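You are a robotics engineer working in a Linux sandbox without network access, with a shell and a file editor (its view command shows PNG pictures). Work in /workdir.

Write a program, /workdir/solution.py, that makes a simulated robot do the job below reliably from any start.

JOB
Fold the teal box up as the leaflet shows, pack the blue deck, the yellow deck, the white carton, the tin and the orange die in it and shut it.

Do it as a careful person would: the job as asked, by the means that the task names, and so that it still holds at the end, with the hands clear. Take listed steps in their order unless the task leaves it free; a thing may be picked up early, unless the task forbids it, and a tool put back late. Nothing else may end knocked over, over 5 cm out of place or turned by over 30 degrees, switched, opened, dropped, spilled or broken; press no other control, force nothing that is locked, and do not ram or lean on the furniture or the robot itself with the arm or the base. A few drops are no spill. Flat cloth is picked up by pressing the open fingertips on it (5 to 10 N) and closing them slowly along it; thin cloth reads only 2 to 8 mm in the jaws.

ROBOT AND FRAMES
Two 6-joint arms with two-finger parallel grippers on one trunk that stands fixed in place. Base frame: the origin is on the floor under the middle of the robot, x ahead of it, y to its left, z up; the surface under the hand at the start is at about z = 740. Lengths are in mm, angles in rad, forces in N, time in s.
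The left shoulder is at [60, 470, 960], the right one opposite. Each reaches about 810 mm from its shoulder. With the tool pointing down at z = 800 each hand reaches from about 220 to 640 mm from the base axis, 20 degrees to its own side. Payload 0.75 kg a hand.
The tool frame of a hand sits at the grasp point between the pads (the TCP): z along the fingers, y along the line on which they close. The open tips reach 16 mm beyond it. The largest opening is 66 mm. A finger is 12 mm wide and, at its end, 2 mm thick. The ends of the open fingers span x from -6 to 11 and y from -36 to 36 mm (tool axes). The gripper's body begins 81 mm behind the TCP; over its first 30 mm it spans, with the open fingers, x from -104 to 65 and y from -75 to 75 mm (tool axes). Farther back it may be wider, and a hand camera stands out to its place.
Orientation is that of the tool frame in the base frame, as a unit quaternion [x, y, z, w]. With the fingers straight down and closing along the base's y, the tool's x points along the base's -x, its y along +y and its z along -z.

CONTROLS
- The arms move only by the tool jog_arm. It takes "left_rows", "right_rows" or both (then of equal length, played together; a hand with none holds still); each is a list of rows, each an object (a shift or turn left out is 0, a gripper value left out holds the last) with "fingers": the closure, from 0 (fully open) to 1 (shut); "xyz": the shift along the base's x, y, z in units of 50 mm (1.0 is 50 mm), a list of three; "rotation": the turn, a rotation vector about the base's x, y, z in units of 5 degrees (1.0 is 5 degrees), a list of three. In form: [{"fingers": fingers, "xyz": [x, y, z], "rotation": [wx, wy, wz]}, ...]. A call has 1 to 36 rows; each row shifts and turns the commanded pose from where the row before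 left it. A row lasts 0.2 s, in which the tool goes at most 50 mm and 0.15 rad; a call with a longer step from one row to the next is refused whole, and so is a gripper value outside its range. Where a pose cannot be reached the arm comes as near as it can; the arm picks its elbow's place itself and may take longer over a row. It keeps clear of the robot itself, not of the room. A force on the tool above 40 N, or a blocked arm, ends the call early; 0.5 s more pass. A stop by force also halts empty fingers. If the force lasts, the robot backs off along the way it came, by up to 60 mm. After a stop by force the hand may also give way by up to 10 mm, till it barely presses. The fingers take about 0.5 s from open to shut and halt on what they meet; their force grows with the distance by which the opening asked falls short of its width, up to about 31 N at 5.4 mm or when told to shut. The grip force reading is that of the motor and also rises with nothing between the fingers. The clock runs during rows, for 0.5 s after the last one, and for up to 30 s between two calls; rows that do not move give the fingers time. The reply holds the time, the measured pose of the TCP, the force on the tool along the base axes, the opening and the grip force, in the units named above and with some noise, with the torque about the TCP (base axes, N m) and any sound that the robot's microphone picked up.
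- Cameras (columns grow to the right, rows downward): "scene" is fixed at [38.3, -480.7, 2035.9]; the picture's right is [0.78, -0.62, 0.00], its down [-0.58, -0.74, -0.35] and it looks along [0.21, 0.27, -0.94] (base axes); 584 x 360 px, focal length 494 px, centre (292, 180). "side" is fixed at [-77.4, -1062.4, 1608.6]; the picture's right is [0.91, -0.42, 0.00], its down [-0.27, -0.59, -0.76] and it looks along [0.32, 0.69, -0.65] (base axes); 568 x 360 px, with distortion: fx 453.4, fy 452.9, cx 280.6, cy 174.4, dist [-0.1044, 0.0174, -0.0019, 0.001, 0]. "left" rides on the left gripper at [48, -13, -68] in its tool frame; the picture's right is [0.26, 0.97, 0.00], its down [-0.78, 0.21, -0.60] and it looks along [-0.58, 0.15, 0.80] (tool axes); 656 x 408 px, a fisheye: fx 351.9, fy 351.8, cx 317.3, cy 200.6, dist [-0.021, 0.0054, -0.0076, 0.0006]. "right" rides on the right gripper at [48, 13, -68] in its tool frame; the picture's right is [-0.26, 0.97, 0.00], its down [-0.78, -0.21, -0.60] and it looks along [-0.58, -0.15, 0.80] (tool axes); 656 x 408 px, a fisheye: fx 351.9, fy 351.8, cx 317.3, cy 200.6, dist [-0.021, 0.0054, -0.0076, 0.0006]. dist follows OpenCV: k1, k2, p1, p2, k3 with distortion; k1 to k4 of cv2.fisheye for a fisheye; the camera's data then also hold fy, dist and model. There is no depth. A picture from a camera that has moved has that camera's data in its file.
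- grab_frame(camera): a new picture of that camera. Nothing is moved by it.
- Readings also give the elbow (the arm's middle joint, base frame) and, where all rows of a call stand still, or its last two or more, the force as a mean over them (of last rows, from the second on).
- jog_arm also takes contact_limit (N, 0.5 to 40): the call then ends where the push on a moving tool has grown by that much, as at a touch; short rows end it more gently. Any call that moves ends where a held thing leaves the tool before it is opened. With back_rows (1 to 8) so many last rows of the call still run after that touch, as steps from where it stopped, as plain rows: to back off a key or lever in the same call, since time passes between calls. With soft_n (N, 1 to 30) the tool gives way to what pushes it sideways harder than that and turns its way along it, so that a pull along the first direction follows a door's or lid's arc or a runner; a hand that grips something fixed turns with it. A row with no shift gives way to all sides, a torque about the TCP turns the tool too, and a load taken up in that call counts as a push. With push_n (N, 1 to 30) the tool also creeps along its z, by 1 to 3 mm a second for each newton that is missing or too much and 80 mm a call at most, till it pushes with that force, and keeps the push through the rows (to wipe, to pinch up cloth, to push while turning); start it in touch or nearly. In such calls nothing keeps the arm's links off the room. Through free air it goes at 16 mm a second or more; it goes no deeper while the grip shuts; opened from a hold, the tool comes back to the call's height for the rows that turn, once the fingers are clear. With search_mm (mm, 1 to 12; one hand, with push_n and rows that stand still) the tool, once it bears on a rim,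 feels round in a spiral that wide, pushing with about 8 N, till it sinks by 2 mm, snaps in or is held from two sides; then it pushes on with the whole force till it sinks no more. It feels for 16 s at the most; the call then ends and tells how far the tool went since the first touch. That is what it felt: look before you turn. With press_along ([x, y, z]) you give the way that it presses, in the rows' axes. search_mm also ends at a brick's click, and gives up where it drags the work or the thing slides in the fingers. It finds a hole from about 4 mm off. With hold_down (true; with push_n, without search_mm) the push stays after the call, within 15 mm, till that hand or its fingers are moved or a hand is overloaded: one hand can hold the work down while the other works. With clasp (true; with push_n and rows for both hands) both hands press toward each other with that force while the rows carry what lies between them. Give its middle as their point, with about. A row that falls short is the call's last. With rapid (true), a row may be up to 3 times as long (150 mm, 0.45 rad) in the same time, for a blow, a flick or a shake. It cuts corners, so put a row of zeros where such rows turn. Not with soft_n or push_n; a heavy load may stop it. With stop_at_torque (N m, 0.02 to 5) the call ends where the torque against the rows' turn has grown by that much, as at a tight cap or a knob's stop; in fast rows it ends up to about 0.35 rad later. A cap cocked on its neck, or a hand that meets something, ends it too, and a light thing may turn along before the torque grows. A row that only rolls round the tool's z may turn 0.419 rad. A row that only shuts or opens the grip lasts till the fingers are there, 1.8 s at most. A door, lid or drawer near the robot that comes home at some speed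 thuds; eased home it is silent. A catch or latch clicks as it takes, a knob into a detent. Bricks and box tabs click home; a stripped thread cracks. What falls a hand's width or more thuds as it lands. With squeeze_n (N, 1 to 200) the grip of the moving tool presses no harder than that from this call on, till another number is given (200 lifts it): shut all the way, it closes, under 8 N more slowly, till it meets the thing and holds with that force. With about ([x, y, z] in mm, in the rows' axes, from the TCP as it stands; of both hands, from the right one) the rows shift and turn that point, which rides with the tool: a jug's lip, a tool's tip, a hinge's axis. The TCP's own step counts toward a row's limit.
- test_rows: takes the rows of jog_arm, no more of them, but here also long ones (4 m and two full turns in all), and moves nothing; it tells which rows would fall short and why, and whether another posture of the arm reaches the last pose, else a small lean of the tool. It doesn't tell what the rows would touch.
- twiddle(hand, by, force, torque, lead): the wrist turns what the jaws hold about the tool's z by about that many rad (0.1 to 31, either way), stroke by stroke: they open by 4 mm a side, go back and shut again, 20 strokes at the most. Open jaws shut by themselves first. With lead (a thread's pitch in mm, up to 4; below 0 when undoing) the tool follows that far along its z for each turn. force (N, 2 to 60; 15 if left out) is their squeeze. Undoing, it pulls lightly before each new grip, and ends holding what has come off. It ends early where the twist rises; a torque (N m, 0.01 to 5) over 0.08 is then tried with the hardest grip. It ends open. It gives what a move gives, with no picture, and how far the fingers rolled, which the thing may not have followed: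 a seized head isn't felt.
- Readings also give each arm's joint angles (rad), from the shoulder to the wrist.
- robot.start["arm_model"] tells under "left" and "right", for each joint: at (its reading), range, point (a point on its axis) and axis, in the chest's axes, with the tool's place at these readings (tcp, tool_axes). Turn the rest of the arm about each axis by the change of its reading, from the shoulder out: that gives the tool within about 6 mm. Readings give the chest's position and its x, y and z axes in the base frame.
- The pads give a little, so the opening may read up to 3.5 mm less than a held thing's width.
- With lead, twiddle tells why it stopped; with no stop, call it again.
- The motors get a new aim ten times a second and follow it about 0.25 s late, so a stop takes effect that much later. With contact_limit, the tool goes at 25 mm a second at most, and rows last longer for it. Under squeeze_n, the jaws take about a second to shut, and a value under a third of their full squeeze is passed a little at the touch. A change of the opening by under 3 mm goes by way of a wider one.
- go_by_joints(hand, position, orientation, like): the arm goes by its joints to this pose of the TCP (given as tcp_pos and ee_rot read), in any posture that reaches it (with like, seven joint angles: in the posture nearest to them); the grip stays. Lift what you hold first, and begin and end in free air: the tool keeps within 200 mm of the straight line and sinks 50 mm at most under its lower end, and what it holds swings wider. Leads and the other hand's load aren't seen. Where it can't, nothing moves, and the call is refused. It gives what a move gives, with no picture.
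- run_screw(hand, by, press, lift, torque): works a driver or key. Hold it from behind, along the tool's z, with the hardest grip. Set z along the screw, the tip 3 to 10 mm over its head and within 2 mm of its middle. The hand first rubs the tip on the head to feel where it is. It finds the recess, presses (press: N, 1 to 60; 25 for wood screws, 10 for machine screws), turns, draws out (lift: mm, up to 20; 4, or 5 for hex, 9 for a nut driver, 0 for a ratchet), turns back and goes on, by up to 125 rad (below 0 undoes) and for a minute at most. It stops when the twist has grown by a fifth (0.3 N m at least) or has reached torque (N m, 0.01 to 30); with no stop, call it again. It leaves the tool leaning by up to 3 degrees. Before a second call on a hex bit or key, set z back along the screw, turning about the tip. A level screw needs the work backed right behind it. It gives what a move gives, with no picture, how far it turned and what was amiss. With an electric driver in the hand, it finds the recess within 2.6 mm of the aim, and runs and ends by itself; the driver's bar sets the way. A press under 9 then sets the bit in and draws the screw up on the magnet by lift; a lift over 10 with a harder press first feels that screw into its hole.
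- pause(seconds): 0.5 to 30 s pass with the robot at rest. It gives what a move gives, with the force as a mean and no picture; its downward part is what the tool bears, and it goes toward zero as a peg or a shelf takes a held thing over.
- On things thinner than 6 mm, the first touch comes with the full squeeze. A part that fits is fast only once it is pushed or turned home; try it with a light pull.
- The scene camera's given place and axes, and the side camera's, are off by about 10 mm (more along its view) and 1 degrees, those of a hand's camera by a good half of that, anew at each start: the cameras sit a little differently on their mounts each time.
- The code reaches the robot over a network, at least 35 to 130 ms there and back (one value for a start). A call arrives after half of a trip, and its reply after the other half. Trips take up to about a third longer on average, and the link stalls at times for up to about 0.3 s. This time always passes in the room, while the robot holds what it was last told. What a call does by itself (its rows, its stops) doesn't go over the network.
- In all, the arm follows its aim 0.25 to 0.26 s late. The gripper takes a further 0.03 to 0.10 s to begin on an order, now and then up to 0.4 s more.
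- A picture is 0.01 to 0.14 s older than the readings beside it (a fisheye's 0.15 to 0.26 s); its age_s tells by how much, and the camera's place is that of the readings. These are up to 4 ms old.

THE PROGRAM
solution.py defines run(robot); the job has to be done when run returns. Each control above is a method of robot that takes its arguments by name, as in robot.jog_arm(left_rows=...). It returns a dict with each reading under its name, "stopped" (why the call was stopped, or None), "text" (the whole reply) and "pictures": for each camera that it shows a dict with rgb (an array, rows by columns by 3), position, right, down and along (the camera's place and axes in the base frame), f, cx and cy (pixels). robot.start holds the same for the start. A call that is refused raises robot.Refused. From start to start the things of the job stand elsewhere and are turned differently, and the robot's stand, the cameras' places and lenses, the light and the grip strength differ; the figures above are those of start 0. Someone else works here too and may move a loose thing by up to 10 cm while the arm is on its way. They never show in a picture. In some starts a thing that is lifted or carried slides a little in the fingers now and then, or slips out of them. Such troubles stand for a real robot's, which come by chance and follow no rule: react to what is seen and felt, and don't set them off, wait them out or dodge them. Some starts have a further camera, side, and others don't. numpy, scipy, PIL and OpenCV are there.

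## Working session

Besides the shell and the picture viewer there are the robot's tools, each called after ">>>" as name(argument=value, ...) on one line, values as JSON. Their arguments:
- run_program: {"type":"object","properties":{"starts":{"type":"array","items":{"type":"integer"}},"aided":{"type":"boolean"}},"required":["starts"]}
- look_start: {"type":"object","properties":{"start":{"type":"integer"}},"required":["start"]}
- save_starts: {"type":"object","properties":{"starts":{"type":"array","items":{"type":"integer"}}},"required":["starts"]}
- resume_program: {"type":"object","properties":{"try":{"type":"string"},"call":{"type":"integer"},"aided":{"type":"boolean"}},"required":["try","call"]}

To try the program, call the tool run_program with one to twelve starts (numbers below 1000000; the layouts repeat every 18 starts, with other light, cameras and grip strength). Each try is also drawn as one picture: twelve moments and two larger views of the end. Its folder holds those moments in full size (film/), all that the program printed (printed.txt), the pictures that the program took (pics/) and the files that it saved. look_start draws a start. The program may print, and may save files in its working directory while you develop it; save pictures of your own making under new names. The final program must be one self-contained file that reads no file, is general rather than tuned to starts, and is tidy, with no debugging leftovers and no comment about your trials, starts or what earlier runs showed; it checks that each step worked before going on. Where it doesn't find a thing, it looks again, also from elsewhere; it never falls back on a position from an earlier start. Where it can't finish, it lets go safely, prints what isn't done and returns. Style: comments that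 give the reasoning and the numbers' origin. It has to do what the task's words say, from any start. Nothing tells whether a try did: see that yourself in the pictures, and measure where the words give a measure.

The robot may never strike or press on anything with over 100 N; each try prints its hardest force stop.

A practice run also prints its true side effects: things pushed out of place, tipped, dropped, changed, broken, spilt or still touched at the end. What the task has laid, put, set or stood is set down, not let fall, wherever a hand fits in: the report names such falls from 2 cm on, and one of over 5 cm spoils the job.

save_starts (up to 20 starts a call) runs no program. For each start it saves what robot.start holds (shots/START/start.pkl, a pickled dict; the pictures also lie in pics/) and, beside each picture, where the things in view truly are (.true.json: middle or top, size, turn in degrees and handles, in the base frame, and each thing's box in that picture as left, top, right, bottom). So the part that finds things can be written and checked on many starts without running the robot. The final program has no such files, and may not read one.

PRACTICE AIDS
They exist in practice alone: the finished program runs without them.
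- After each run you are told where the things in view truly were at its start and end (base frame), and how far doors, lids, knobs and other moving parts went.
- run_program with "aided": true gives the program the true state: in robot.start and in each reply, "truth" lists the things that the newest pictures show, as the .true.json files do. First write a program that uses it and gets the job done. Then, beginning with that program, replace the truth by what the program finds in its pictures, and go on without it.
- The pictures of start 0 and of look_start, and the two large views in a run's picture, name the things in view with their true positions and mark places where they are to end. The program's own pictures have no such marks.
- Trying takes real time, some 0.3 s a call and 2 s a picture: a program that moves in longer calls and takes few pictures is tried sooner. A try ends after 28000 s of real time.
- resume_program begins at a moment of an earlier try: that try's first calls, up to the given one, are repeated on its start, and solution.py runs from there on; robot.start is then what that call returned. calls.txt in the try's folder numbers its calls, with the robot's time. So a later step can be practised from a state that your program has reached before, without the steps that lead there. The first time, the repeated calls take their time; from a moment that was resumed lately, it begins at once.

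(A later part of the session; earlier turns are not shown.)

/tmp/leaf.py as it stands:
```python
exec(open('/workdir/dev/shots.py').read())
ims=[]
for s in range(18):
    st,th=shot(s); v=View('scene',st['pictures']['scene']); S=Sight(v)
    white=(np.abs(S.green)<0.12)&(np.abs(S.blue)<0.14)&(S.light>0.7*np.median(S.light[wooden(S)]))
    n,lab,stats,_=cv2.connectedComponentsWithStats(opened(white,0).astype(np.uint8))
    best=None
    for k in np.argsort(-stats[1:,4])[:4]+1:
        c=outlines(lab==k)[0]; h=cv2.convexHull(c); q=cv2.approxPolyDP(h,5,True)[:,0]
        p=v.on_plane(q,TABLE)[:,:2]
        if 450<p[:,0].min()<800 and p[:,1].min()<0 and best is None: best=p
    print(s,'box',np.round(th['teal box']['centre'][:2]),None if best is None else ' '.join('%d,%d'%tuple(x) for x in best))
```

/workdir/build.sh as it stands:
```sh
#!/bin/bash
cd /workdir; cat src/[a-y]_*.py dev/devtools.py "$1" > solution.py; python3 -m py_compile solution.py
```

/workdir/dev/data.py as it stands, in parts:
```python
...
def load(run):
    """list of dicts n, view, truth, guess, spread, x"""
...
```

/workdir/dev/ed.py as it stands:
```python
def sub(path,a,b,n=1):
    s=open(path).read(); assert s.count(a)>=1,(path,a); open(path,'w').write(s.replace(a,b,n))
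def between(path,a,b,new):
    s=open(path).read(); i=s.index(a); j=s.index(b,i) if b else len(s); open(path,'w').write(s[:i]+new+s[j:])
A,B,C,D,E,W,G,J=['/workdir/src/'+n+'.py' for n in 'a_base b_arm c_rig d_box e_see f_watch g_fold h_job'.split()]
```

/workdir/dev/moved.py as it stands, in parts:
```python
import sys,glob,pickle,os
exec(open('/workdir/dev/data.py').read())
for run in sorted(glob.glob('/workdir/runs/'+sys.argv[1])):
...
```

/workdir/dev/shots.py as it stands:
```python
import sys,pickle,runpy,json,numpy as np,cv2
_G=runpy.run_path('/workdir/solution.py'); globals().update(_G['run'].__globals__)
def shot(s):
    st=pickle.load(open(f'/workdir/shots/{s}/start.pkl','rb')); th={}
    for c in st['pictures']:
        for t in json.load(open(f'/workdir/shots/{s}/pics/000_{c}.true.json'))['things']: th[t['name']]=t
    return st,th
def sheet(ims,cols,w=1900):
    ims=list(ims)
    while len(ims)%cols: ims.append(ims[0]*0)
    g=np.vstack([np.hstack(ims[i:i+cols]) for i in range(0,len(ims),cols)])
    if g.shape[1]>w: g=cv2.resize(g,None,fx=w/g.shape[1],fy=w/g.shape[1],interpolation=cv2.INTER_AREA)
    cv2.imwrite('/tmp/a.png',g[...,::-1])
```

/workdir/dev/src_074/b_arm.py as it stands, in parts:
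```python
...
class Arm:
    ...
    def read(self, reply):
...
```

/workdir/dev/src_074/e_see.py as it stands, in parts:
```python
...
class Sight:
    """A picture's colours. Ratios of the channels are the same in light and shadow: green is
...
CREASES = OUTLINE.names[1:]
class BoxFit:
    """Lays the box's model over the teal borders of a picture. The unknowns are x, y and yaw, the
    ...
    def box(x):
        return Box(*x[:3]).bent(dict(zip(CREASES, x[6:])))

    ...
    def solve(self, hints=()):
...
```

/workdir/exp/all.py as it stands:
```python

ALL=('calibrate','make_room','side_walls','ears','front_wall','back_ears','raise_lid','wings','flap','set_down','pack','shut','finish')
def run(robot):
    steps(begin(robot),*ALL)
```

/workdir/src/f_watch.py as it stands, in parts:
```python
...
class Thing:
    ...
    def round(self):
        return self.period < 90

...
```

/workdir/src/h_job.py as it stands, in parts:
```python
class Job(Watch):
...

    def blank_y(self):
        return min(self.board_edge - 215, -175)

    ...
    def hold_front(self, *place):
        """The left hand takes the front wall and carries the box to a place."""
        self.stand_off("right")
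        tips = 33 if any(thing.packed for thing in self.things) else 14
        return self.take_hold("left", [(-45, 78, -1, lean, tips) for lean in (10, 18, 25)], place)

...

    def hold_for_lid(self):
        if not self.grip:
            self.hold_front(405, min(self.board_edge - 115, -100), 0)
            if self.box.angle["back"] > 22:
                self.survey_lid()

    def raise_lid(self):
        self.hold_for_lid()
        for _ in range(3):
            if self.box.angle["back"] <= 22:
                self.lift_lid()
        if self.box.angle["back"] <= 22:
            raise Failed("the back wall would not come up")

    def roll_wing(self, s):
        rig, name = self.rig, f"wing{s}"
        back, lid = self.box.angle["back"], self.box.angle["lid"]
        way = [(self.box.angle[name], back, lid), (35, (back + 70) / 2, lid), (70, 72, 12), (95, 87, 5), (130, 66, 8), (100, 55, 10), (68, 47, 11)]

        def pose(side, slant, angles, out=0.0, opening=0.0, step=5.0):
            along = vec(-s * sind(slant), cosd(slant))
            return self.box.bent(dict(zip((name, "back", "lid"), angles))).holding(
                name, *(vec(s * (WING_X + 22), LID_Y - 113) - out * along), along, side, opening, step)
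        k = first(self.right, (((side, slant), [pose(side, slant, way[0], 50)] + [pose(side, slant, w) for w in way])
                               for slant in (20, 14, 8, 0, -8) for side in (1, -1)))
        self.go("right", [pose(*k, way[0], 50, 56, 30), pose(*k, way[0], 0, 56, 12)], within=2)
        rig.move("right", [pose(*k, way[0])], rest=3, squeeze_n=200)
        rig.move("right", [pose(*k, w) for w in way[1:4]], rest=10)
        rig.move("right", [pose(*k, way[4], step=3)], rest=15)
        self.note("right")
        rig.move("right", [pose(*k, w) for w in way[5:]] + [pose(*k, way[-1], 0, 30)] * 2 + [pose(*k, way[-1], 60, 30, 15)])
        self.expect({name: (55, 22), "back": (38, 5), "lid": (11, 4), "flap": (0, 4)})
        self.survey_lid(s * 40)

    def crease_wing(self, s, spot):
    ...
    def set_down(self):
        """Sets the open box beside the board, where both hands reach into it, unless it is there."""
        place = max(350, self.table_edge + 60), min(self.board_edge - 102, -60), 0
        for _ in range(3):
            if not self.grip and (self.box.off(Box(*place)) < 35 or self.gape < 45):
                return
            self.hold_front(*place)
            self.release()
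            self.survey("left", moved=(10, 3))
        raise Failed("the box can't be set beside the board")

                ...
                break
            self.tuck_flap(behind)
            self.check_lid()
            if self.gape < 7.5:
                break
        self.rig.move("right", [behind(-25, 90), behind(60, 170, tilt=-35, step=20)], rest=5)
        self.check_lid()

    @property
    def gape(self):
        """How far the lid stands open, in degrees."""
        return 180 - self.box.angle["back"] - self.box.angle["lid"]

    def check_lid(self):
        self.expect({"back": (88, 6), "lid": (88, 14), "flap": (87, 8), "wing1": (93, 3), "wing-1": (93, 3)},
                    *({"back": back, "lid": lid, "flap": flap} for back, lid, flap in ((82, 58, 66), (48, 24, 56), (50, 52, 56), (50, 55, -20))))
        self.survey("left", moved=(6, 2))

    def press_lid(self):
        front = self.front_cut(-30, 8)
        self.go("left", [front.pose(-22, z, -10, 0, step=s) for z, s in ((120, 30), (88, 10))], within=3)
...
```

```bash
cd /workdir; cat dev/devtools.py; cat dev/mockall.sh; cat dev/sum.sh
```

```text
import pickle, os, time
np.set_printoptions(suppress=True, linewidth=200, precision=1)
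TN={'front wall':'front','wall top':'top','inner wall':'inner','back wall':'back','lid':'lid','lid flap':'flap','left side':'side1','right side':'side-1','left front ear':'front ear1','right front ear':'front ear-1','left back ear':'back ear1','right back ear':'back ear-1','left lid wing':'wing1','right lid wing':'wing-1'}
SH={'front':'F','top':'T','inner':'I','back':'B','lid':'L','flap':'P','side1':'s+','side-1':'s-','front ear1':'fe+','front ear-1':'fe-','back ear1':'be+','back ear-1':'be-','wing1':'w+','wing-1':'w-'}
_I=lambda v:','.join('%d'%round(x) for x in v)
_out=[]
def dbg(*a): _out.append(' '.join(str(x) for x in a)+' ')
def say(*a): _out.append(' '.join(str(x) for x in a)+'\n')
def _flush(): open('trace.txt','w').write(''.join(_out))
class Spy:
    """counts calls, keeps the truth"""
    def __init__(s,robot,n=0):
        s._r=robot; s.n=n; s.start=robot.start; s.truth={}; s.Refused=robot.Refused; s.log=[]; s.views=[]; s.fresh=set(); s.take(robot.start); s.t=0; s.said={}
    def take(s,r):
        if 'truth' in r and r.get('pictures'):
            s.fresh=set()
            for t in r['truth']: s.truth[t['name']]=t; s.fresh.add(t['name'])
    def __getattr__(s,name):
        def f(**k):
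            s.n+=1; r=getattr(s._r,name)(**k); s.take(r); s.t=r.get('time',s.t)
            extra=[l for l in r['text'].split('\n') if not l.startswith(('left_','right_','chest','time','taken','stops so','left joints','right joints','truth'))]
            extra=[l[:120] for l in extra if l and not l.startswith(('stopped','stops so'))]
            if extra or r['stopped']: say('  !!',s.n,re.sub(r'stopped in |the | hand|; the commanded.*','',r['stopped'] or '')[:70],*extra)
            s.log.append((s.n,name,k,{a:b for a,b in r.items() if a!='pictures'}))
            return r
        return f
def true_angles(spy):
    return {TN[n[9:]]:t["now"] for n,t in spy.truth.items() if n[9:] in TN and n in spy.fresh}
def save(job,name):
    r=job.rig.robot; keep=job.sight,getattr(job,'fit',None); job.rig.robot=job.sight=job.fit=None
    cols=[t.colour for t in job.things]
    for t in job.things: t.colour=None
    pickle.dump((r.n,r.truth,job),open(f'ck_{name}.pkl','wb')); job.rig.robot=r; job.sight,job.fit=keep
    for t,c in zip(job.things,cols): t.colour=c
    say('==',name,r.n,'t=%d'%r.t); _flush()
def resume(robot,path):
    n,truth,job=pickle.load(open('/workdir/runs/'+path,'rb'))
    spy=job.rig.robot=Spy(robot,n); spy.truth={**truth,**spy.truth}
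    old=job.things; job.things=things()
    for t,u in zip(job.things,old): t.foot,t.yaw=u.foot,u.yaw
    for a in job.rig.arms.values(): a.read(robot.start)
    return job
import sys,types
_m=types.ModuleType('sol'); sys.modules['sol']=_m
for _n,_c in list(globals().items()):
    if isinstance(_c,type) and _c.__module__==__name__: _c.__module__='sol'; setattr(_m,_n,_c)
_look=Rig.look
def _look2(rig,name):
    v=_look(rig,name); spy=rig.robot; d={k:x for k,x in v.__dict__.items() if k!='rgb'}
    spy.views.append(dict(n=spy.n,view=pickle.loads(pickle.dumps(d)),truth={n:spy.truth[n] for n in spy.fresh})); return v
Rig.look=_look2
_solve=BoxFit.solve
def _solve2(fit,hints=()):
    _solve(fit,hints)
    if _spy: _spy[0].views[-1].update(guess=fit.guess,spread=fit.spread,hints=hints,x=fit.x)
    return fit
BoxFit.solve=_solve2; _spy=[]
def _line(job,h):
    spy=job.rig.robot; a=job.rig.arms[h]
    return f'[{spy.n}{h[0]} '+_I(job.box.local(a.p))+' o%.0f'%a.opening
def _truth_words(job):
    spy=job.rig.robot; A={k:v for k,v in true_angles(spy).items() if abs(v-spy.said.get(k,0))>=3}; spy.said.update(A); t=spy.truth.get('teal box')
    return [*((_I([*t['centre'][:2],wrap(t['yaw']-180)]),*(['t%d'%t['tilt']] if t['tilt']>1 else [])) if 'teal box' in spy.fresh else ()),*['%s=%d'%(SH[k],round(v)) for k,v in A.items()]]
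NOTES=True
def _note(job,h):
    if 'MOCK' in globals(): return
    if NOTES and job.rig.robot.truth: job.rig.look(h)
    say(_line(job,h),'F'+_I(job.rig.arms[h].force@job.box.R),'|',*(_truth_words(job) if NOTES else ()),']')
_see=Watch.see
def _see2(job,h,*a,**k):
    before=job.box; ok=_see(job,h,*a,**k); spy=job.rig.robot; f=job.fit; b=f.box(f.x)
    if 'teal box' in spy.fresh:
        t=spy.truth['teal box']; e=b.place-[*t['centre'][:2],wrap(t['yaw']-180)]
        w=['e'+_I(e),*['%s%+d'%(SH[c],round(b.angle[c]-v)) for c,v in true_angles(spy).items() if abs(b.angle[c]-v)>5],'|',*_truth_words(job)]
    else: w=[_I(b.place),*['%s=%d'%(SH[c],round(v)) for c,v in b.angle.items() if abs(v-spy.said.get(c,0))>=4]]; spy.said.update({c:v for c,v in b.angle.items() if abs(v-spy.said.get(c,0))>=4})
    say(_line(job,h),'SEE' if ok else 'BLIND','%.2f/%d'%(f.share,f.found),'dz%.0f'%f.x[3],*w,']'); return ok
_locate=Watch.locate
def _locate2(job,thing,reach,**k):
    ok=_locate(job,thing,reach,**k); spy=job.rig.robot; t=spy.truth.get(thing.name) if thing.name in spy.fresh else None
    dbg('<%s %.2f'%(thing.name.split()[0][:4],job.share),_I([*job.box.local(thing.foot)[:2],wrap(thing.yaw-job.box.yaw,thing.period)]) if reach!=170 else '',*(['e'+_I([*(thing.foot[:2]-t['centre'][:2]),0 if thing.round else wrap(thing.yaw-t['yaw'],thing.period)])+(' tilt%d'%t['tilt'] if t['tilt']>2 else '')] if t else []),'>'); return ok
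Watch.locate=_locate2
Watch.see=_see2; Watch.note=_note
def begin(robot):
    spy=Spy(robot); _spy[:]=[spy]; return Job(Rig(spy))
def steps(job,*names):
    r=job.rig.robot; _spy[:]=[r]
    try:
        for n in names:
            if callable(n): n(job); continue
            if 'MOCK' in globals(): getattr(job,n)()
            else: job.attempt(getattr(job,n),[c for s,c,_ in STEPS if s.__name__==n][0])
            save(job,n)
    except Failed as e:
        if 'MOCK' in globals(): raise
        say('FAILED',e); print('FAILED',n,e)
    finally:
        _flush(); pickle.dump((r.log,r.views),open('log.pkl','wb'))
#!/bin/bash
for s in ${@:-$(seq 0 17)}; do echo $s; done | xargs -P2 -I{} sh -c 'echo {} $(OMP_NUM_THREADS=1 python3 /workdir/dev/mock.py {} 2>&1 | grep -E "mock ok|noview|Error|Failed|, in " | tail -4 | sed "s/.*line //; s/sol.//" | tr "\n" " " | cut -c1-220)' | sort -n
#!/bin/bash
for d in /workdir/runs/$1_*; do echo $(basename $d) $(grep -o "== [a-z_]* [0-9]* t=[0-9]*" $d/trace.txt | awk '{print substr($2,1,5) substr($4,2)}') $(grep -o "\(FAILED\|RETRY\).*" $d/trace.txt | cut -c1-80); done
```

```bash
cd /workdir; cp -r src dev/src_075; cat > /tmp/e1.py <<'EOF'
exec(open('/workdir/dev/ed.py').read())
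# far wing away from the far side of the table
sub(J,'''    def hold_for_lid(self):
        if not self.grip:
            self.hold_front(405, min(self.board_edge - 115, -100), 0)
''','''    def hold_for_lid(self, x=405):
        if not self.grip or abs(self.grip.box.x - x) > 10:
            self.hold_front(x, min(self.board_edge - 115, -100), 0)
''')
sub(J,'''        self.hold_for_lid()
        for s in (1, -1):
            for shift in (0, 0, -2, 2, -3.5, 3.5):
                angle = self.box.angle[f"wing{s}"]
                if angle < 55:
                    self.roll_wing(s)
                elif angle < 82:
                    self.crease_wing(s, 8.5 + 1.7 * s + shift)
''','''        for s, x in ((1, self.near_x), (-1, 405)):
            for shift in (0, 0, -2, 2, -3.5, 3.5):
                if self.box.angle[f"wing{s}"] < 82:
                    self.hold_for_lid(x)
                    if self.box.angle[f"wing{s}"] < 55:
                        self.roll_wing(s)
                    else:
                        self.crease_wing(s, 8.5 + 1.7 * s + shift)
''')
sub(J,"for slant in (20, 14, 8, 0, -8) for side in (1, -1)))","for side in (-s, s) for slant in (20, 14, 8, 0, -8)))")
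sub(J,"place = max(350, self.table_edge + 60), min(self.board_edge - 102, -60), 0","place = self.near_x, min(self.board_edge - 102, -60), 0")
sub(J,'''    def blank_y(self):''','''    @property
    def near_x(self):
        return max(350, self.table_edge + 60)

    def blank_y(self):''')
EOF
python3 /tmp/e1.py; ./build.sh exp/all.py; cat dev/leaf.py; cat dev/mock.py
```

```text
# clearance of the hands from the leaflet's stand, per step
import sys,glob,pickle,re,numpy as np
from scipy.spatial.transform import Rotation as Ro
FOOT={0:(678,-330,684,91),1:(614,-387,698,24),2:(577,-446,698,-44),3:(650,-326,639,84),4:(695,-209,831,190),5:(643,-462,668,-34),6:(533,-343,572,78),7:(646,-373,610,43),8:(660,-277,706,128),9:(696,-444,620,-27),10:(705,-277,675,139),11:(652,-386,623,27),12:(644,-317,665,100),13:(656,-371,637,44),14:(661,-173,641,253),15:(560,-215,686,187),16:(719,-354,746,61),17:(540,-288,573,122)}
H=np.array([(x,y*s,z) for x,y in ((-104,20),(-40,75),(10,75),(65,25)) for s in (1,-1) for z in (-81,-111)]+[(0,36,16),(0,-36,16),(70,30,-62),(70,-30,-62)]+[(45*np.cos(a),45*np.sin(a),-200) for a in np.arange(0,6.2,.78)],float)
def clear(lay,p,R):
    a,b=np.reshape(FOOT[lay],(2,2)); u=np.r_[b-a,0]/np.linalg.norm(b-a); n=np.array([u[1],-u[0],0]); up=np.array([0,0,.94])+.34*n; N=np.cross(u,up)
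    d=p+H@R.T-np.r_[a,740]; s,t,w=d@u,d@up,-(d@N)
    out=np.hypot(np.maximum(0,np.maximum(-s,s-420)),np.maximum(0,t-285))
    return np.where(out>0,np.hypot(out,np.maximum(w,0)),w).min()
if __name__=='__main__':
  for run in sorted(sum((glob.glob('/workdir/runs/'+a) for a in sys.argv[1:]),[]),key=lambda r:int(r.split('start')[1])%18):
    lay=int(run.split('start')[1])%18
    log,_=pickle.load(open(run+'/log.pkl','rb')); marks=[(int(n),s) for s,n in re.findall(r'== (\w+) (\d+)',open(run+'/trace.txt').read())]+[(1e9,'end')]
    best={}; last=None
    for n,name,k,r in log:
        if name=='jog_arm' and last:
            for h in ('left','right'):
                rows=k.get(h+'_rows')
                if not rows: continue
                p=np.array(last[h+'_tcp_pos'],float); R=Ro.from_quat(last[h+'_ee_rot']).as_matrix(); step=next(s for m,s in marks if n<=m)
                for w in rows:
                    p=p+50*np.array(w['xyz']); R=Ro.from_rotvec(np.radians(5*np.array(w['rotation']))).as_matrix()@R
                    c=clear(lay,p,R)
                    if c<best.get(step,(1e9,))[0]: best[step]=(c,n,h[0])
        if 'left_tcp_pos' in r: last=r
    print(lay,run.split('/')[-1],' '.join('%s:%d(%d%s)'%(s,*v) for s,v in best.items() if v[0]<45))
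# dry run: perfect arms, truth for vision.  mock.py START
import sys,os,pickle,runpy,numpy as np,io,contextlib,json
os.makedirs('/tmp/mock',exist_ok=True); os.chdir('/tmp/mock')
G=runpy.run_path('/workdir/solution.py'); G=G['run'].__globals__
s=int(sys.argv[1]); st=pickle.load(open(f'/workdir/shots/{s}/start.pkl','rb'))
th={}
for c in ['scene','side','left','right']:
    for t in json.load(open(f'/workdir/shots/{s}/pics/000_{c}.true.json'))['things']: th[t['name']]=t
class Rb:
    start=st
    class Refused(Exception): pass
    def __getattr__(s,n):
        def f(**k):
            for h in('left','right'):
                rows=k.get(h+'_rows',[]); assert len(rows)<=36
                for r in rows: assert np.linalg.norm(r['xyz'])<1 and np.linalg.norm(r['rotation'])*5<8.59,r
            return dict(stopped=None,text='',pictures={k['camera']:st['pictures'][k['camera']]} if 'camera' in k else {})
        return f
play=G['Rig'].play
def play2(self,plans,**o):
    r=play(self,plans,**o)
    for h in plans:
        a=self.arms[h]; a.q=a.order+a.droop(a.q)-a.slack-a.give(a.q,a.push); a.opening=a.opening_asked; a.grip=10
    return r
G['Rig'].play=play2; G['MOCK']=True; G['calibrate_mount']=lambda *a,**k:None; G['save']=lambda *a:None; G['Sight']=lambda v:None
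W=G['Watch']
SH=np.array(eval(os.environ.get('SH','0,0')),float)
def cal(j):
    t=th['teal box']; j.box=G['Box'](*t['centre'][:2],G['wrap'](t['yaw']-180))
    j.board_edge=[2,14,4,8,158,-105,97,53,53,58,58,51,99,51,152,42,8,58][s]; j.table_edge=[232,230,182,232,282,226,182,182,230,186,286,186,186,186,182,186,286,190][s]
    for t in j.things: u=th[t.name]; t.foot=np.r_[u['centre'][:2]+SH,749.]; t.yaw=u['yaw']
    j.board_edge+=SH[1]; j.table_edge+=SH[0]; j.box.x+=SH[0]; j.box.y+=SH[1]
    j.park('left'); j.park('right')
    c=th.get('red parts board',th['white carton'])['centre']; j.board=np.array([[c[0]+SH[0]+a,j.board_edge+b] for a in (-100,100) for b in (0,300)],float)
def mt(j):
    d=12-j.board_edge; j.board_edge+=d; j.board[:,1]+=d
    for t in j.things: t.foot[1]+=d
W.map_table=mt; W.map_board=lambda j:(j.park('left'),j.park('right'))
REAL={55:81,45:56,85:91}
def see(j,hand,*a,**k):
    for n,d in j.doubt.items():
        if d>=12 and 'side' not in n:
            a=j.box.angle[n]; j.box.angle[n]=72 if 'wing' in n and a==55 else 92 if 'back ear' in n and a>60 else REAL.get(a,a)
        j.doubt[n]=min(d,3)
    return True
W.calibrate=cal; W.see=see; W.locate=lambda *a,**k:True
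vp=W.viewpoints
def vp2(j,h,t,d):
    r=list(vp(j,h,t,d))
    if not r: print('noview',h,t.round(),end=' ')
    return r
W.viewpoints=vp2
G['run'](Rb()); print('mock ok')
```

```bash
cd /workdir; cat dev/data.py; grep -n "RETRY" -B6 -A12 runs/075_start401/trace.txt | cut -c1-220 | head -60
```

```text
exec(open('/workdir/dev/shots.py').read())
import glob,os
def load(run):
    """list of dicts n, view, truth, guess, spread, x"""
    run=sorted(glob.glob('/workdir/runs/'+run))[-1]
    log,views=pickle.load(open(run+'/log.pkl','rb'))
    fs=[f for f in sorted(glob.glob(run+'/pics/*.png'),key=lambda f:int(os.path.basename(f).split('_')[0])) if '/000_' not in f]
    for d,f in zip(views,fs[-len(views):]):
        v=View.__new__(View); v.__dict__.update(d['view']); assert v.name in f
        v.rgb=cv2.imread(f)[...,::-1].copy(); d['view']=v
    return views
def bright(v): return (255*(v.rgb/255.)**.7).astype(np.uint8).copy()
def dots(im,uv,c):
    for u in uv: cv2.circle(im,tuple(np.round(u).astype(int).tolist()),1,c,-1)
def label(im,txt):
    im=cv2.resize(im,(656,408)); cv2.putText(im,txt,(4,20),0,.6,(255,255,255),2); return im
def draw(fit,x,txt=''):
    im=bright(fit.view); im[fit.sight.hidden]//=2
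    for u in fit.uv.round().astype(int): im[min(u[1],im.shape[0]-1),min(u[0],im.shape[1]-1)]=(255,255,0)
    dots(im,fit.borders(x)[0],(255,0,0)); return label(im,txt)
def refit(d): return BoxFit(Sight(d['view']),BoxFit.box(d['guess']),d['spread'])
22-[157r -1,-92,249 o66 SEE 0.95/850 dz-0 e0,-1,0 | 449,-187,-27 be+=81 ]
23-[165r -78,-50,24 o2 F-1,-4,1 | 448,-187,-26 be-=138 ]
24-[168r -48,-92,255 o66 SEE 0.95/936 dz0 e0,0,1 | 448,-187,-28 be-=81 ]
25-[174r -79,57,20 o2 F1,4,0 | 446,-188,-30 s-=85 fe-=138 ]
26-[177r -46,-34,247 o66 SEE 0.97/1001 dz0 e0,-1,0 | 446,-188,-30 s-=81 fe-=81 ]
27-== ears 177 t=558
28:RETRY the right hand can't reach its work 
29- [179r -22,-123,256 o66 BLIND 0.97/919 dz0 e2,0,0 | 446,-188,-30 ]
30-[182r -43,-175,232 o66 BLIND 0.98/924 dz1 e1,2,1 | 446,-188,-30 ]
31-[185r -35,-136,252 o66 BLIND 0.97/1092 dz-1 e2,2,1 | 446,-188,-30 ]
32-[188r -32,-156,248 o66 BLIND 0.97/956 dz-1 e1,-1,1 | 446,-188,-30 ]
33-[191r -67,-217,195 o66 BLIND 0.99/1125 dz2 e1,3,0 | 446,-188,-30 ]
34:RETRY the box can't be seen well 
35- [197r -22,-125,256 o66 BLIND 0.98/940 dz1 e1,0,0 | 446,-188,-30 ]
36-[200r -45,-174,233 o66 BLIND 0.98/921 dz1 e1,2,0 | 446,-188,-30 ]
37-[203r -35,-137,252 o66 BLIND 0.97/1083 dz-1 e2,2,1 | 446,-188,-30 ]
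38-[206r -34,-157,246 o66 BLIND 0.97/970 dz-1 e1,-1,1 | 446,-188,-30 ]
39-[209r -68,-218,196 o66 BLIND 0.98/1119 dz2 e1,3,0 | 446,-188,-30 ]
40:RETRY the box can't be seen well 
41- FAILED the box can't be seen well
```

```bash
cd /workdir; sed -n 1,215p src/e_see.py
```

```text
# ---------------------------------------------------------------- seeing

# Two hulls round a finger, from its tip: tool x, distance from the pad, tool z.
FINGER = ([(6.5, -1, 1.5), (-6.5, -1, 1.5), (6.5, 3, 1.5), (-22, 0, -75), (14, 21, -40), (20, 0, -80), (-22, 20, -75)],
          [(x, *yz) for x in (-22, 20) for yz in ((12, -48), (31, -46), (43, -57), (50, -100), (3, -100))])


def disc(radius):
    return cv2.getStructuringElement(cv2.MORPH_ELLIPSE, (2 * radius + 1,) * 2)


def opened(mask, radius):
    return cv2.morphologyEx(mask.astype(np.uint8), cv2.MORPH_OPEN, disc(radius)) > 0


def grown(mask, radius):
    return cv2.dilate(mask.astype(np.uint8), disc(radius)) > 0


def outlines(mask):
    return cv2.findContours(mask.astype(np.uint8), cv2.RETR_EXTERNAL, cv2.CHAIN_APPROX_SIMPLE)[0]


class Sight:
    """A picture's colours. Ratios of the channels are the same in light and shadow: green is
    log(G / R), blue is log(B / G). A colour cast shifts them by about 0.1."""

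    def __init__(self, view):
        self.view = view
        smooth = cv2.GaussianBlur(view.rgb.astype(np.float32), (0, 0), 0.8)
        self.light = smooth.max(2)
        self.green, self.blue = np.moveaxis(np.diff(np.log(smooth + 8), axis=2), 2, 0)
        too_blue, too_yellow = self.blue - 0.45 * np.maximum(self.green, 0.3) - 0.08, -0.17 - self.blue
        self.tealness = self.green - 2 * np.maximum(np.maximum(too_blue, too_yellow), 0)
        robot = np.zeros(self.light.shape, np.uint8)
        for side in (-1, 1) if view.tips is not None else ():
            for hull in FINGER:
                corners = (np.array(hull) + [0, view.opening / 2, 0]) * [1, side, 1] @ view.tool.T + view.tips
                points = np.linspace(corners[:, None], corners[None], 8).reshape(-1, 3)
                cv2.fillConvexPoly(robot, cv2.convexHull(view.project(points).astype(np.int32)), 1)
        arms = np.zeros_like(robot)
        for centre, radius in view.balls:
            d = centre - view.pos
            if unit(d) @ view.R[2] > 0.2:
                cv2.circle(arms, view.project(centre)[0].astype(int).tolist(), int(1.15 * view.f[0] * radius / np.linalg.norm(d)), 1, -1)
        # The arms are grey: what is coloured shows between their parts.
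        grey = (np.abs(self.green) < 0.3) & (np.abs(self.blue - 0.08) < 0.25)
        self.hidden = (robot > 0) | (arms > 0) & grown(opened(grey, 1), 3)
        self.teal = (self.tealness > 0.33) & ~self.hidden
        # The things' paler colours are told apart against the table's wood, which takes out the cast.
        table = wooden(self) & ~self.hidden
        if table.mean() > 0.02:
            self.green = self.green - np.median(self.green[table]) - 0.15
            self.blue = self.blue - np.median(self.blue[table]) - 0.30

    def at(self, mask, uv, outside=False):
        u, v = np.round(np.moveaxis(uv, -1, 0)).astype(int)
        inside = (u > 1) & (v > 1) & (u < mask.shape[1] - 2) & (v < mask.shape[0] - 2)
        return np.where(inside, mask[v * inside, u * inside], outside)

    def edges(self, level, strength):
        """Where the level drops most steeply, and in which direction."""
        du, dv = (cv2.Sobel(cv2.GaussianBlur(level, (0, 0), 0.7), cv2.CV_32F, *d) / 8 for d in ((1, 0), (0, 1)))
        ridge = cv2.Canny(*((d * 100 / strength).astype(np.int16) for d in (du, dv)), 60, 100, L2gradient=True)
        v, u = np.nonzero((ridge > 0) & ~self.hidden)
        slope = np.hypot(du, dv)
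        normals = -np.column_stack([du[v, u], dv[v, u]]) / slope[v, u, None]
        uv, steps = np.column_stack([u, v]), vec(-1, 0, 1)
        at = peak(np.nan_to_num(sample(slope, uv[:, None] + normals[:, None] * steps[:, None])), steps)[0]
        return uv + normals * at[:, None], normals


class Outline:
    """Points along the panels' edges, and the means to tell which of them a camera sees."""

    def __init__(self):
        self.names = list(PANELS)
        shapes = [np.array(p[3], float) for p in PANELS.values()]
        self.sides, rows = [], []
        for k, shape in enumerate(shapes):
            d = np.roll(shape, -1, 0) - shape
            normals = np.column_stack([-d[:, 1], d[:, 0]]) / np.linalg.norm(d, axis=1)[:, None]
            self.sides.append((normals.T, (normals * shape).sum(1)))
            for corner, side, n in zip(shape, d, normals):
                count = max(round(np.linalg.norm(side) / 5), 1)
                for p in corner + side * (np.arange(count)[:, None] + 0.5) / count:
                    crease = any(j != k and cv2.pointPolygonTest(other.astype(np.float32), tuple(p + 0.3 * n), False) > 0
                                 and (PANELS[self.names[j]][0] == self.names[k] or PANELS[self.names[k]][0] == self.names[j])
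                                 for j, other in enumerate(shapes))
                    tab = 4.3 * (abs(p[1] - 171) < 0.1 and 37 < abs(p[0]) < 69)
                    rows.append([k, p[0], p[1] + tab, 0, *n, 0, 0, 0, CARD / 2, not crease, np.linalg.norm(side) / count])
        for s in (1, -1):
            # A slot in the floor shows as a strip that is not teal, just as a cut edge does.
            rows += [[0, s * x, 76, CARD / 2, 0, 1, 0, 0, 2.2, 0, 2, 5] for x in range(38, 69, 5)]
            rows.append([0, s * 53.2, 76, CARD / 2, 1, 0, 0, 18.2, 0, 0, 2, 4])
        rows = np.array(rows)
        self.owner, self.points, self.normals = rows[:, 0].astype(int), rows[:, 1:4], rows[:, 4:7]
        self.widths, self.cut, self.slot, self.length = rows[:, 7:10], rows[:, 10] > 0, rows[:, 10] > 1, rows[:, 11]
        self.moves = np.eye(len(shapes), dtype=bool)     # [panel, crease that carries it]
        for k, name in enumerate(self.names[1:], 1):
            self.moves[k] |= self.moves[self.names.index(PANELS[name][0])]

    def depth(self, frames, eye, points):
        """How far beyond each point the ray from the eye first meets card (below 0: before it)."""
        nearest = np.full(len(points), np.inf)
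        for (R, t), (normals, offsets) in zip(frames, self.sides):
            start, d = (eye - t) @ R, (points - eye) @ R
            s = -start[2] / (d[:, 2] + 1e-12)
            hit = (s > 0) & np.all((start[:2] + s[:, None] * d[:, :2]) @ normals < offsets, axis=1)
            nearest = np.where(hit, np.minimum(nearest, s), nearest)
        return (nearest - 1) * np.linalg.norm(points - eye, axis=1)

    def borders(self, frames, eye):
        """Where teal is to end as seen from the eye: at the box's silhouette, and on both sides of
        the brown cut edges. Gives the places, the way out of the teal, the panels and lengths."""
        R, t = (np.array(a)[self.owner] for a in zip(*frames))
        p, n, width = (np.einsum("nij,nj->ni", R, a) for a in (self.points, self.normals, self.widths))
        p = p + t
        distance = np.linalg.norm(p - eye, axis=1)
        across = np.cross(np.cross(n, R[:, :, 2]), (p - eye) / distance[:, None])
        slant = np.linalg.norm(across, axis=1)
        across /= slant[:, None] + 1e-9
        half = np.where(self.cut, np.abs((across * width).sum(1)), CARD / 2)[:, None]
        brown = self.cut & (self.slot | (((eye - p) * n).sum(1) > 0)) & (half[:, 0] > distance / 600)
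        free, one, other = self.depth(frames, eye, np.vstack([p, p + (half + 2.5) * across, p - (half + 2.5) * across])).reshape(3, -1)
        parts = []
        for s, this, that in ((1, one, other), (-1, other, one)):
            ok = (free > -4) & (this < np.inf) & (brown | (that == np.inf)) & (slant > 0.2)
            parts.append(((p + s * np.where(brown, 1, -1)[:, None] * half * across)[ok], -s * across[ok],
                          self.owner[ok], (self.length * slant / distance)[ok]))
        return [np.concatenate(a) for a in zip(*parts)]


OUTLINE = Outline()
CREASES = OUTLINE.names[1:]


class BoxFit:
    """Lays the box's model over the teal borders of a picture. The unknowns are x, y and yaw, the
    hand's error in height and lean, and the creases' angles (mm and degrees)."""

    def __init__(self, sight, box, spread):
        self.sight, self.view, self.spread = sight, sight.view, spread
        self.guess = np.r_[box.x, box.y, box.yaw, 0, 0, 0, [box.angle[n] for n in CREASES]]
        self.pivot = box.at(0, 0) if self.view.tips is None else self.view.tips
        uv, normals = sight.edges(np.clip(sight.tealness, -0.1, 0.6), 0.05)
        ok = sight.at(sight.teal, uv - 2.5 * normals) & (sight.at(sight.tealness, uv + 1.5 * normals) < 0.38)
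        self.uv, self.normals = uv[ok], normals[ok]
        self.trees = {}

    @staticmethod
    def box(x):
        return Box(*x[:3]).bent(dict(zip(CREASES, x[6:])))

    def borders(self, x):
        """The model's borders that are in view: their pixels, their normals in the picture, their
        lengths in pixels, their panels, and how far each unknown moves them along the normal."""
        frames, lean = list(self.box(x).frames().values()), exp_rot(np.radians([x[4], x[5], 0]))
        p, out, owner, length = OUTLINE.borders(frames, (self.view.pos - self.pivot) @ lean + self.pivot - x[3] * EZ)
        q = (p + x[3] * EZ - self.pivot) @ lean.T + self.pivot
        uv = self.view.project(q)
        ok = ~self.sight.at(self.sight.hidden, uv, True)
        p, q, uv, out, owner, length = (a[ok] for a in (p, q, uv, out, owner, length))
        lens = np.stack([self.view.project(q + e) - uv for e in lean.T], 2)
        normals = np.einsum("nij,nj->ni", lens, out)
        normals /= np.linalg.norm(normals, axis=1)[:, None] + 1e-9
        pull = np.einsum("ni,nij->nj", normals, lens)
        J = np.zeros((len(p), len(x)))
        J[:, [0, 1, 3]] = pull
        J[:, 2] = np.radians(np.cross(p - [x[0], x[1], 0], pull)[:, 2])
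        J[:, 4:6] = np.radians(np.cross(p - self.pivot, pull)[:, :2])
        for j, name in enumerate(CREASES, 1):
            (R, t), (_, point, axis, _) = frames[j], PANELS[name]
            J[:, 5 + j] = np.radians(np.cross(p - R @ vec(*point, 0) - t, pull) @ (R @ axis)) * OUTLINE.moves[owner, j]
        return uv, normals, length * self.view.f[0], owner, J

    def match(self, uv, normals, reach):
        """How far each border lies beyond the picture's nearest one that faces the same way."""
        if reach not in self.trees:
            self.trees[reach] = cKDTree(np.hstack([self.uv, 1.6 * reach * self.normals]))
        far, k = self.trees[reach].query(np.hstack([uv, 1.6 * reach * normals]))
        return ((uv - self.uv[k]) * normals).sum(1), far < 1.3 * reach

    def settle(self, x, reaches):
        for reach in reaches:
            uv, normals, length, _, J = self.borders(x)
            error, near = self.match(uv, normals, reach)
            # Neighbouring points err alike, so each 40 px of border count as one measurement.
            weight = near * length / 40 / ((0.25 * reach) ** 2 + error ** 2)
            self.information = J.T @ (J * weight[:, None]) + np.diag(self.spread ** -2.0)
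            x = x - np.linalg.solve(self.information, J.T @ (weight * error) + (x - self.guess) / self.spread ** 2)
        return x

    def score(self, x):
        """The picture's borders that the model explains, less the model's that the picture lacks
        (both in pixels), less a fine for unlikely values."""
        uv, normals, length, _, _ = self.borders(x)
        if not len(uv):
            return -np.inf
        error, near = self.match(uv, normals, 5)
        far, k = cKDTree(np.hstack([uv, 20 * normals])).query(np.hstack([self.uv, 20 * self.normals]))
        off = ((self.uv - uv[k]) * normals[k]).sum(1)
        explained = (far < length[k] / 2 + 9) / (1 + (off / 2) ** 4)
        return explained.sum() - 0.5 * length @ (1 - near / (1 + (error / 3) ** 4)) - 6 * np.sum(((x - self.guess) / self.spread) ** 2)

    @property
    def good(self):
        return self.share > 0.6 and self.found > 300

    def solve(self, hints=()):
        self.x, self.doubt, self.share, self.found, self.worth = self.guess, self.spread, 0.0, 0.0, -np.inf
        if len(self.uv) < 100:
            return self
```

```bash
cd /workdir; cat > /tmp/t1.py <<'EOF'
exec(open('/workdir/dev/data.py').read())
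V=[d for d in load('075_start401') if 'guess' in d and d['n']>=179]
for d in V[:5]:
    for top in (25,8):
        sp=d['spread'].copy(); sp[6+CREASES.index('top')]=top
        f=BoxFit(Sight(d['view']),BoxFit.box(d['guess']),sp).solve()
        print(d['n'],top,{c:(round(f.x[6+i]),round(f.doubt[6+i],1)) for i,c in enumerate(CREASES) if c in('front','top','inner')})
EOF
python3 /tmp/t1.py; sed -n 215,368p src/e_see.py
```

```text
179 25 {'front': (1, np.float64(6.4)), 'top': (1, np.float64(19.0)), 'inner': (0, np.float64(18.1))}
179 8 {'front': (1, np.float64(5.4)), 'top': (0, np.float64(7.7)), 'inner': (0, np.float64(12.8))}
182 25 {'front': (2, np.float64(8.6)), 'top': (-1, np.float64(20.1)), 'inner': (-1, np.float64(18.9))}
182 8 {'front': (2, np.float64(7.0)), 'top': (0, np.float64(7.8)), 'inner': (-2, np.float64(15.4))}
185 25 {'front': (2, np.float64(6.2)), 'top': (0, np.float64(19.2)), 'inner': (-2, np.float64(17.7))}
185 8 {'front': (2, np.float64(5.1)), 'top': (0, np.float64(7.7)), 'inner': (-3, np.float64(11.9))}
188 25 {'front': (3, np.float64(13.1)), 'top': (-1, np.float64(21.8)), 'inner': (-2, np.float64(22.0))}
188 8 {'front': (2, np.float64(10.2)), 'top': (0, np.float64(7.9)), 'inner': (-2, np.float64(21.2))}
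191 25 {'front': (2, np.float64(12.7)), 'top': (-1, np.float64(21.8)), 'inner': (-1, np.float64(21.9))}
191 8 {'front': (2, np.float64(10.0)), 'top': (0, np.float64(7.9)), 'inner': (-1, np.float64(21.0))}
            return self
        coarse, fine = (40, 28, 20, 14, 10, 7, 5), (14, 10, 7, 5, 5)
        scatter = np.random.default_rng(0).normal(size=(int(min(self.spread[0], 20)), len(self.guess)))
        starts = [self.guess, *(self.guess + scatter * self.spread * (np.arange(len(self.guess)) < 3))]
        starts += [np.r_[hint, self.guess[3:]] for hint in hints]
        x = max([self.settle(self.guess, fine)] + [self.settle(s, coarse) for s in starts], key=self.score)
        for k in 6 + np.argsort(-self.spread[6:])[:np.sum(self.spread[6:] > 5)]:
            angles = self.guess[k] + np.arange(-2.5 * self.spread[k], 2.5 * self.spread[k] + 1, 9)
            # A wrong angle may have drawn the whole box aside, so each is tried from the guess too.
            tries = [self.settle(np.r_[base[:k], a, base[k + 1:]], (20, *fine))
                     for a in angles if -5 < a < 150 for base in (x, self.guess)]
            x = max([x] + tries, key=self.score)
        self.x = self.settle(x, (5, 4, 3, 3))
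        self.doubt = np.sqrt(np.diag(np.linalg.inv(self.information)))
        uv, normals, length, _, _ = self.borders(self.x)
        error, near = self.match(uv, normals, 5)
        self.found = length @ (near & (np.abs(error) < 3))
        self.share, self.worth = self.found / (length.sum() + 1e-9), self.score(self.x)
        return self


class Sighting:
    """What a fit to the flat blank tells about the arm that took the picture."""

    def __init__(self, arm, fit):
        self.arm, self.q, self.fit = arm, arm.q.copy(), fit
        # The joints' play leaves about 2 mm and a third of a degree that no offset explains.
        spread = np.linalg.inv(fit.information)[:6, :6] + np.diag(vec(2, 2, 0.35, 2, 0.35, 0.35) ** 2)
        self.weights = np.linalg.inv(np.linalg.cholesky(spread))

    def errors(self, offset, place):
        """The fit that these joint offsets and this place of the blank would give, less the real one."""
        view, (p, R, _) = self.fit.view, self.arm.fk(self.q + offset)
        wrong = view.tool @ R.T
        lean = np.cross(EZ, wrong[:, 2])
        level = exp_rot(-lean) @ wrong
        x, y, z = level @ (vec(*place[:2], TABLE) - p) + view.tips
        yaw = place[2] + np.degrees(np.arctan2(level[1, 0], level[0, 0]))
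        return self.weights @ (np.r_[x, y, yaw, z - TABLE, np.degrees(lean[:2])] - self.fit.x[:6])


def calibrate_joints(arms, sightings, place):
    """Sets the joints' offsets so that all pictures show one blank, flat on the table. Gives the
    blank's place and the worst error that is left (in standard deviations)."""
    def errors(x):
        offsets = dict(zip(arms, x[3:].reshape(2, 6)))
        return np.concatenate([s.errors(offsets[s.arm], x[:3]) for s in sightings] + [x[3:] / 0.04, (x[:3] - place) / 100])
    fit = least_squares(errors, np.concatenate([place] + [arm.offset for arm in arms]), loss="soft_l1", x_scale="jac")
    for arm, offset in zip(arms, fit.x[3:].reshape(2, 6)):
        arm.offset = offset
    return fit.x[:3], np.abs(fit.fun).max()


class Plan:
    """A picture drawn onto a level plane, in square cells."""

    def __init__(self, sight, low, high, cell, z=TABLE):
        self.sight, self.low, self.cell, self.z = sight, vec(*low), cell, z
        self.places = np.moveaxis(np.mgrid[low[0]:high[0]:cell, low[1]:high[1]:cell], 0, 2)
        points = np.insert(self.places.astype(float), 2, z, axis=2)
        self.uv = sight.view.project(points.reshape(-1, 3)).reshape(self.places.shape)
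        self.known = ~sight.at(sight.hidden, self.uv, True)

    def of(self, image):
        return (self.sight.at(image, self.uv) * self.known).astype(np.float32)

    def stencil(self, shapes, centre, size):
        """The cells that these convex shapes cover as the camera sees them."""
        eye, mask = self.sight.view.pos, np.zeros((2 * size + 1,) * 2, np.uint8)
        for corners in shapes:
            flat = eye + (corners - eye) * ((self.z - eye[2]) / np.minimum(corners[:, 2:] - eye[2], -20))
            cells = (flat[:, :2] - centre) / self.cell + size
            cv2.fillConvexPoly(mask, cv2.convexHull((16 * cells[:, ::-1]).astype(np.int32)), 1, shift=4)
        return mask

    def search(self, evidence, around, centre, radius, shapes, yaws, band, reach=np.inf):
        """The place and yaw at which shapes(yaw), drawn about the centre, cover the most evidence
        and have the least in a band round them. Also gives the share of the best that could be."""
        size, best = int((radius + band) / self.cell), (-np.inf,)
        afar = np.linalg.norm(self.places - centre, axis=2) > reach
        for yaw in yaws:
            inside = self.stencil(shapes(yaw), centre, size).astype(np.float32)
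            rim = np.float32(0.7) * (grown(inside, int(band / self.cell)) - inside)
            scores = (cv2.matchTemplate(np.pad(evidence, size), inside, cv2.TM_CCORR)
                      - cv2.matchTemplate(np.pad(around, size), rim, cv2.TM_CCORR) - 1e6 * afar)
            cell = np.unravel_index(scores.argmax(), scores.shape)
            best = max(best, (scores.max(), scores.max() / (inside + rim).sum(), *self.places[cell], yaw))
        return vec(*best[2:]), best[1]


WORKSPACE = (150, -720), (760, 560)
BOARD = 9.0     # its thickness


def search_box(sight, box, yaws, area=WORKSPACE):
    """Where the box with its present folds best covers what is teal."""
    plan = Plan(sight, *area, 4)

    def shapes(yaw):
        frames = Box(box.x, box.y, yaw).bent(box.angle).frames()
        return [np.pad(PANELS[name][3], ((0, 0), (0, 1))) @ R.T + t for name, (R, t) in frames.items()]
    teal = plan.of(2.0 * sight.teal - 1)
    return plan.search(teal, teal, vec(box.x, box.y), 340, shapes, yaws, 20)


def block(centre, size, yaw, foot):
    """The corners of an upright block."""
    corners = np.mgrid[-0.5:1, -0.5:1, 0:2].reshape(3, -1).T * size
    return corners @ turn(EZ, yaw).T + vec(*centre, foot)


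def maroon(sight):
    return (sight.green < -0.22) & (sight.green > -0.58) & (sight.blue - 0.6 * sight.green > 0.03)


def wooden(sight):
    return (sight.green < -0.05) & (sight.green > -0.38) & (sight.blue < -0.14) & (sight.blue > -0.52)


def find_board(sight):
    """The corners of the board: the largest maroon patch, and its bare rim of 4 mm."""
    plan = Plan(sight, *WORKSPACE, 2, TABLE + BOARD)
    patches = outlines(opened(plan.of(maroon(sight)), 3))
    if not patches:
        raise Failed("the board can't be seen")
    centre, size, yaw = cv2.minAreaRect(max(patches, key=cv2.contourArea))
    return (plan.low + plan.cell * cv2.boxPoints((centre, np.add(size, 4), yaw))[:, ::-1]).astype(np.float32)


def table_edge(sight):
    """The x at which, seen from the robot, the grey floor gives way to the wood."""
    plan = Plan(sight, (150, -480), (360, 300), 4)
    wood = plan.of((sight.blue < -0.14) | sight.teal | maroon(sight)).sum(1) / (plan.known.sum(1) + 1)
    return 150 + 4 * np.argmin(np.cumsum(wood - 0.5))


def search_thing(sight, thing, foot, reach, table_edge):
    """Where within reach of a foot point a thing's shape fits its colour best, with bare board,
    table or card round it. Gives x, y and yaw, and the share of the best score that could be."""
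    owns, bare = thing.colour(sight.green, sight.blue), maroon(sight) | wooden(sight) | sight.teal
    yaws = [thing.yaw] if thing.round else np.arange(0, thing.period, 10)
    # The shape as seen depends on the place, so the search is done over, more and more finely.
    for reach, cell, turns in ((reach, 2.0, (-8, -4, 0, 4, 8)), (15, 1.0, (-2, -1, 0, 1, 2)), (4, 0.8, ())):
        plan = Plan(sight, foot[:2] - reach - 120, foot[:2] + reach + 120, cell, foot[2] + thing.size[2])
        evidence = -plan.of(bare)
        # Filling each patch covers the print on it. Larger patches are the tubs or the leaflet.
        on_table = plan.places[..., 0] > table_edge + 20
        for patch in (patch for own in owns for patch in outlines(opened(plan.of(own) * on_table, 1))):
            if cell * max(cv2.minAreaRect(patch)[1]) < np.linalg.norm(thing.size) + 25:
                cv2.fillConvexPoly(evidence, cv2.convexHull(patch), 1.0)
        around = np.where(plan.of(np.any(owns, axis=0)), evidence, -plan.of(bare))
        place, share = plan.search(evidence, around, foot[:2], 70, lambda yaw: [thing.corners(foot, yaw)], yaws, 6, reach)
        foot, yaws = np.r_[place[:2], foot[2]], yaws if thing.round else place[2] + np.array(turns)
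    return place, share
```

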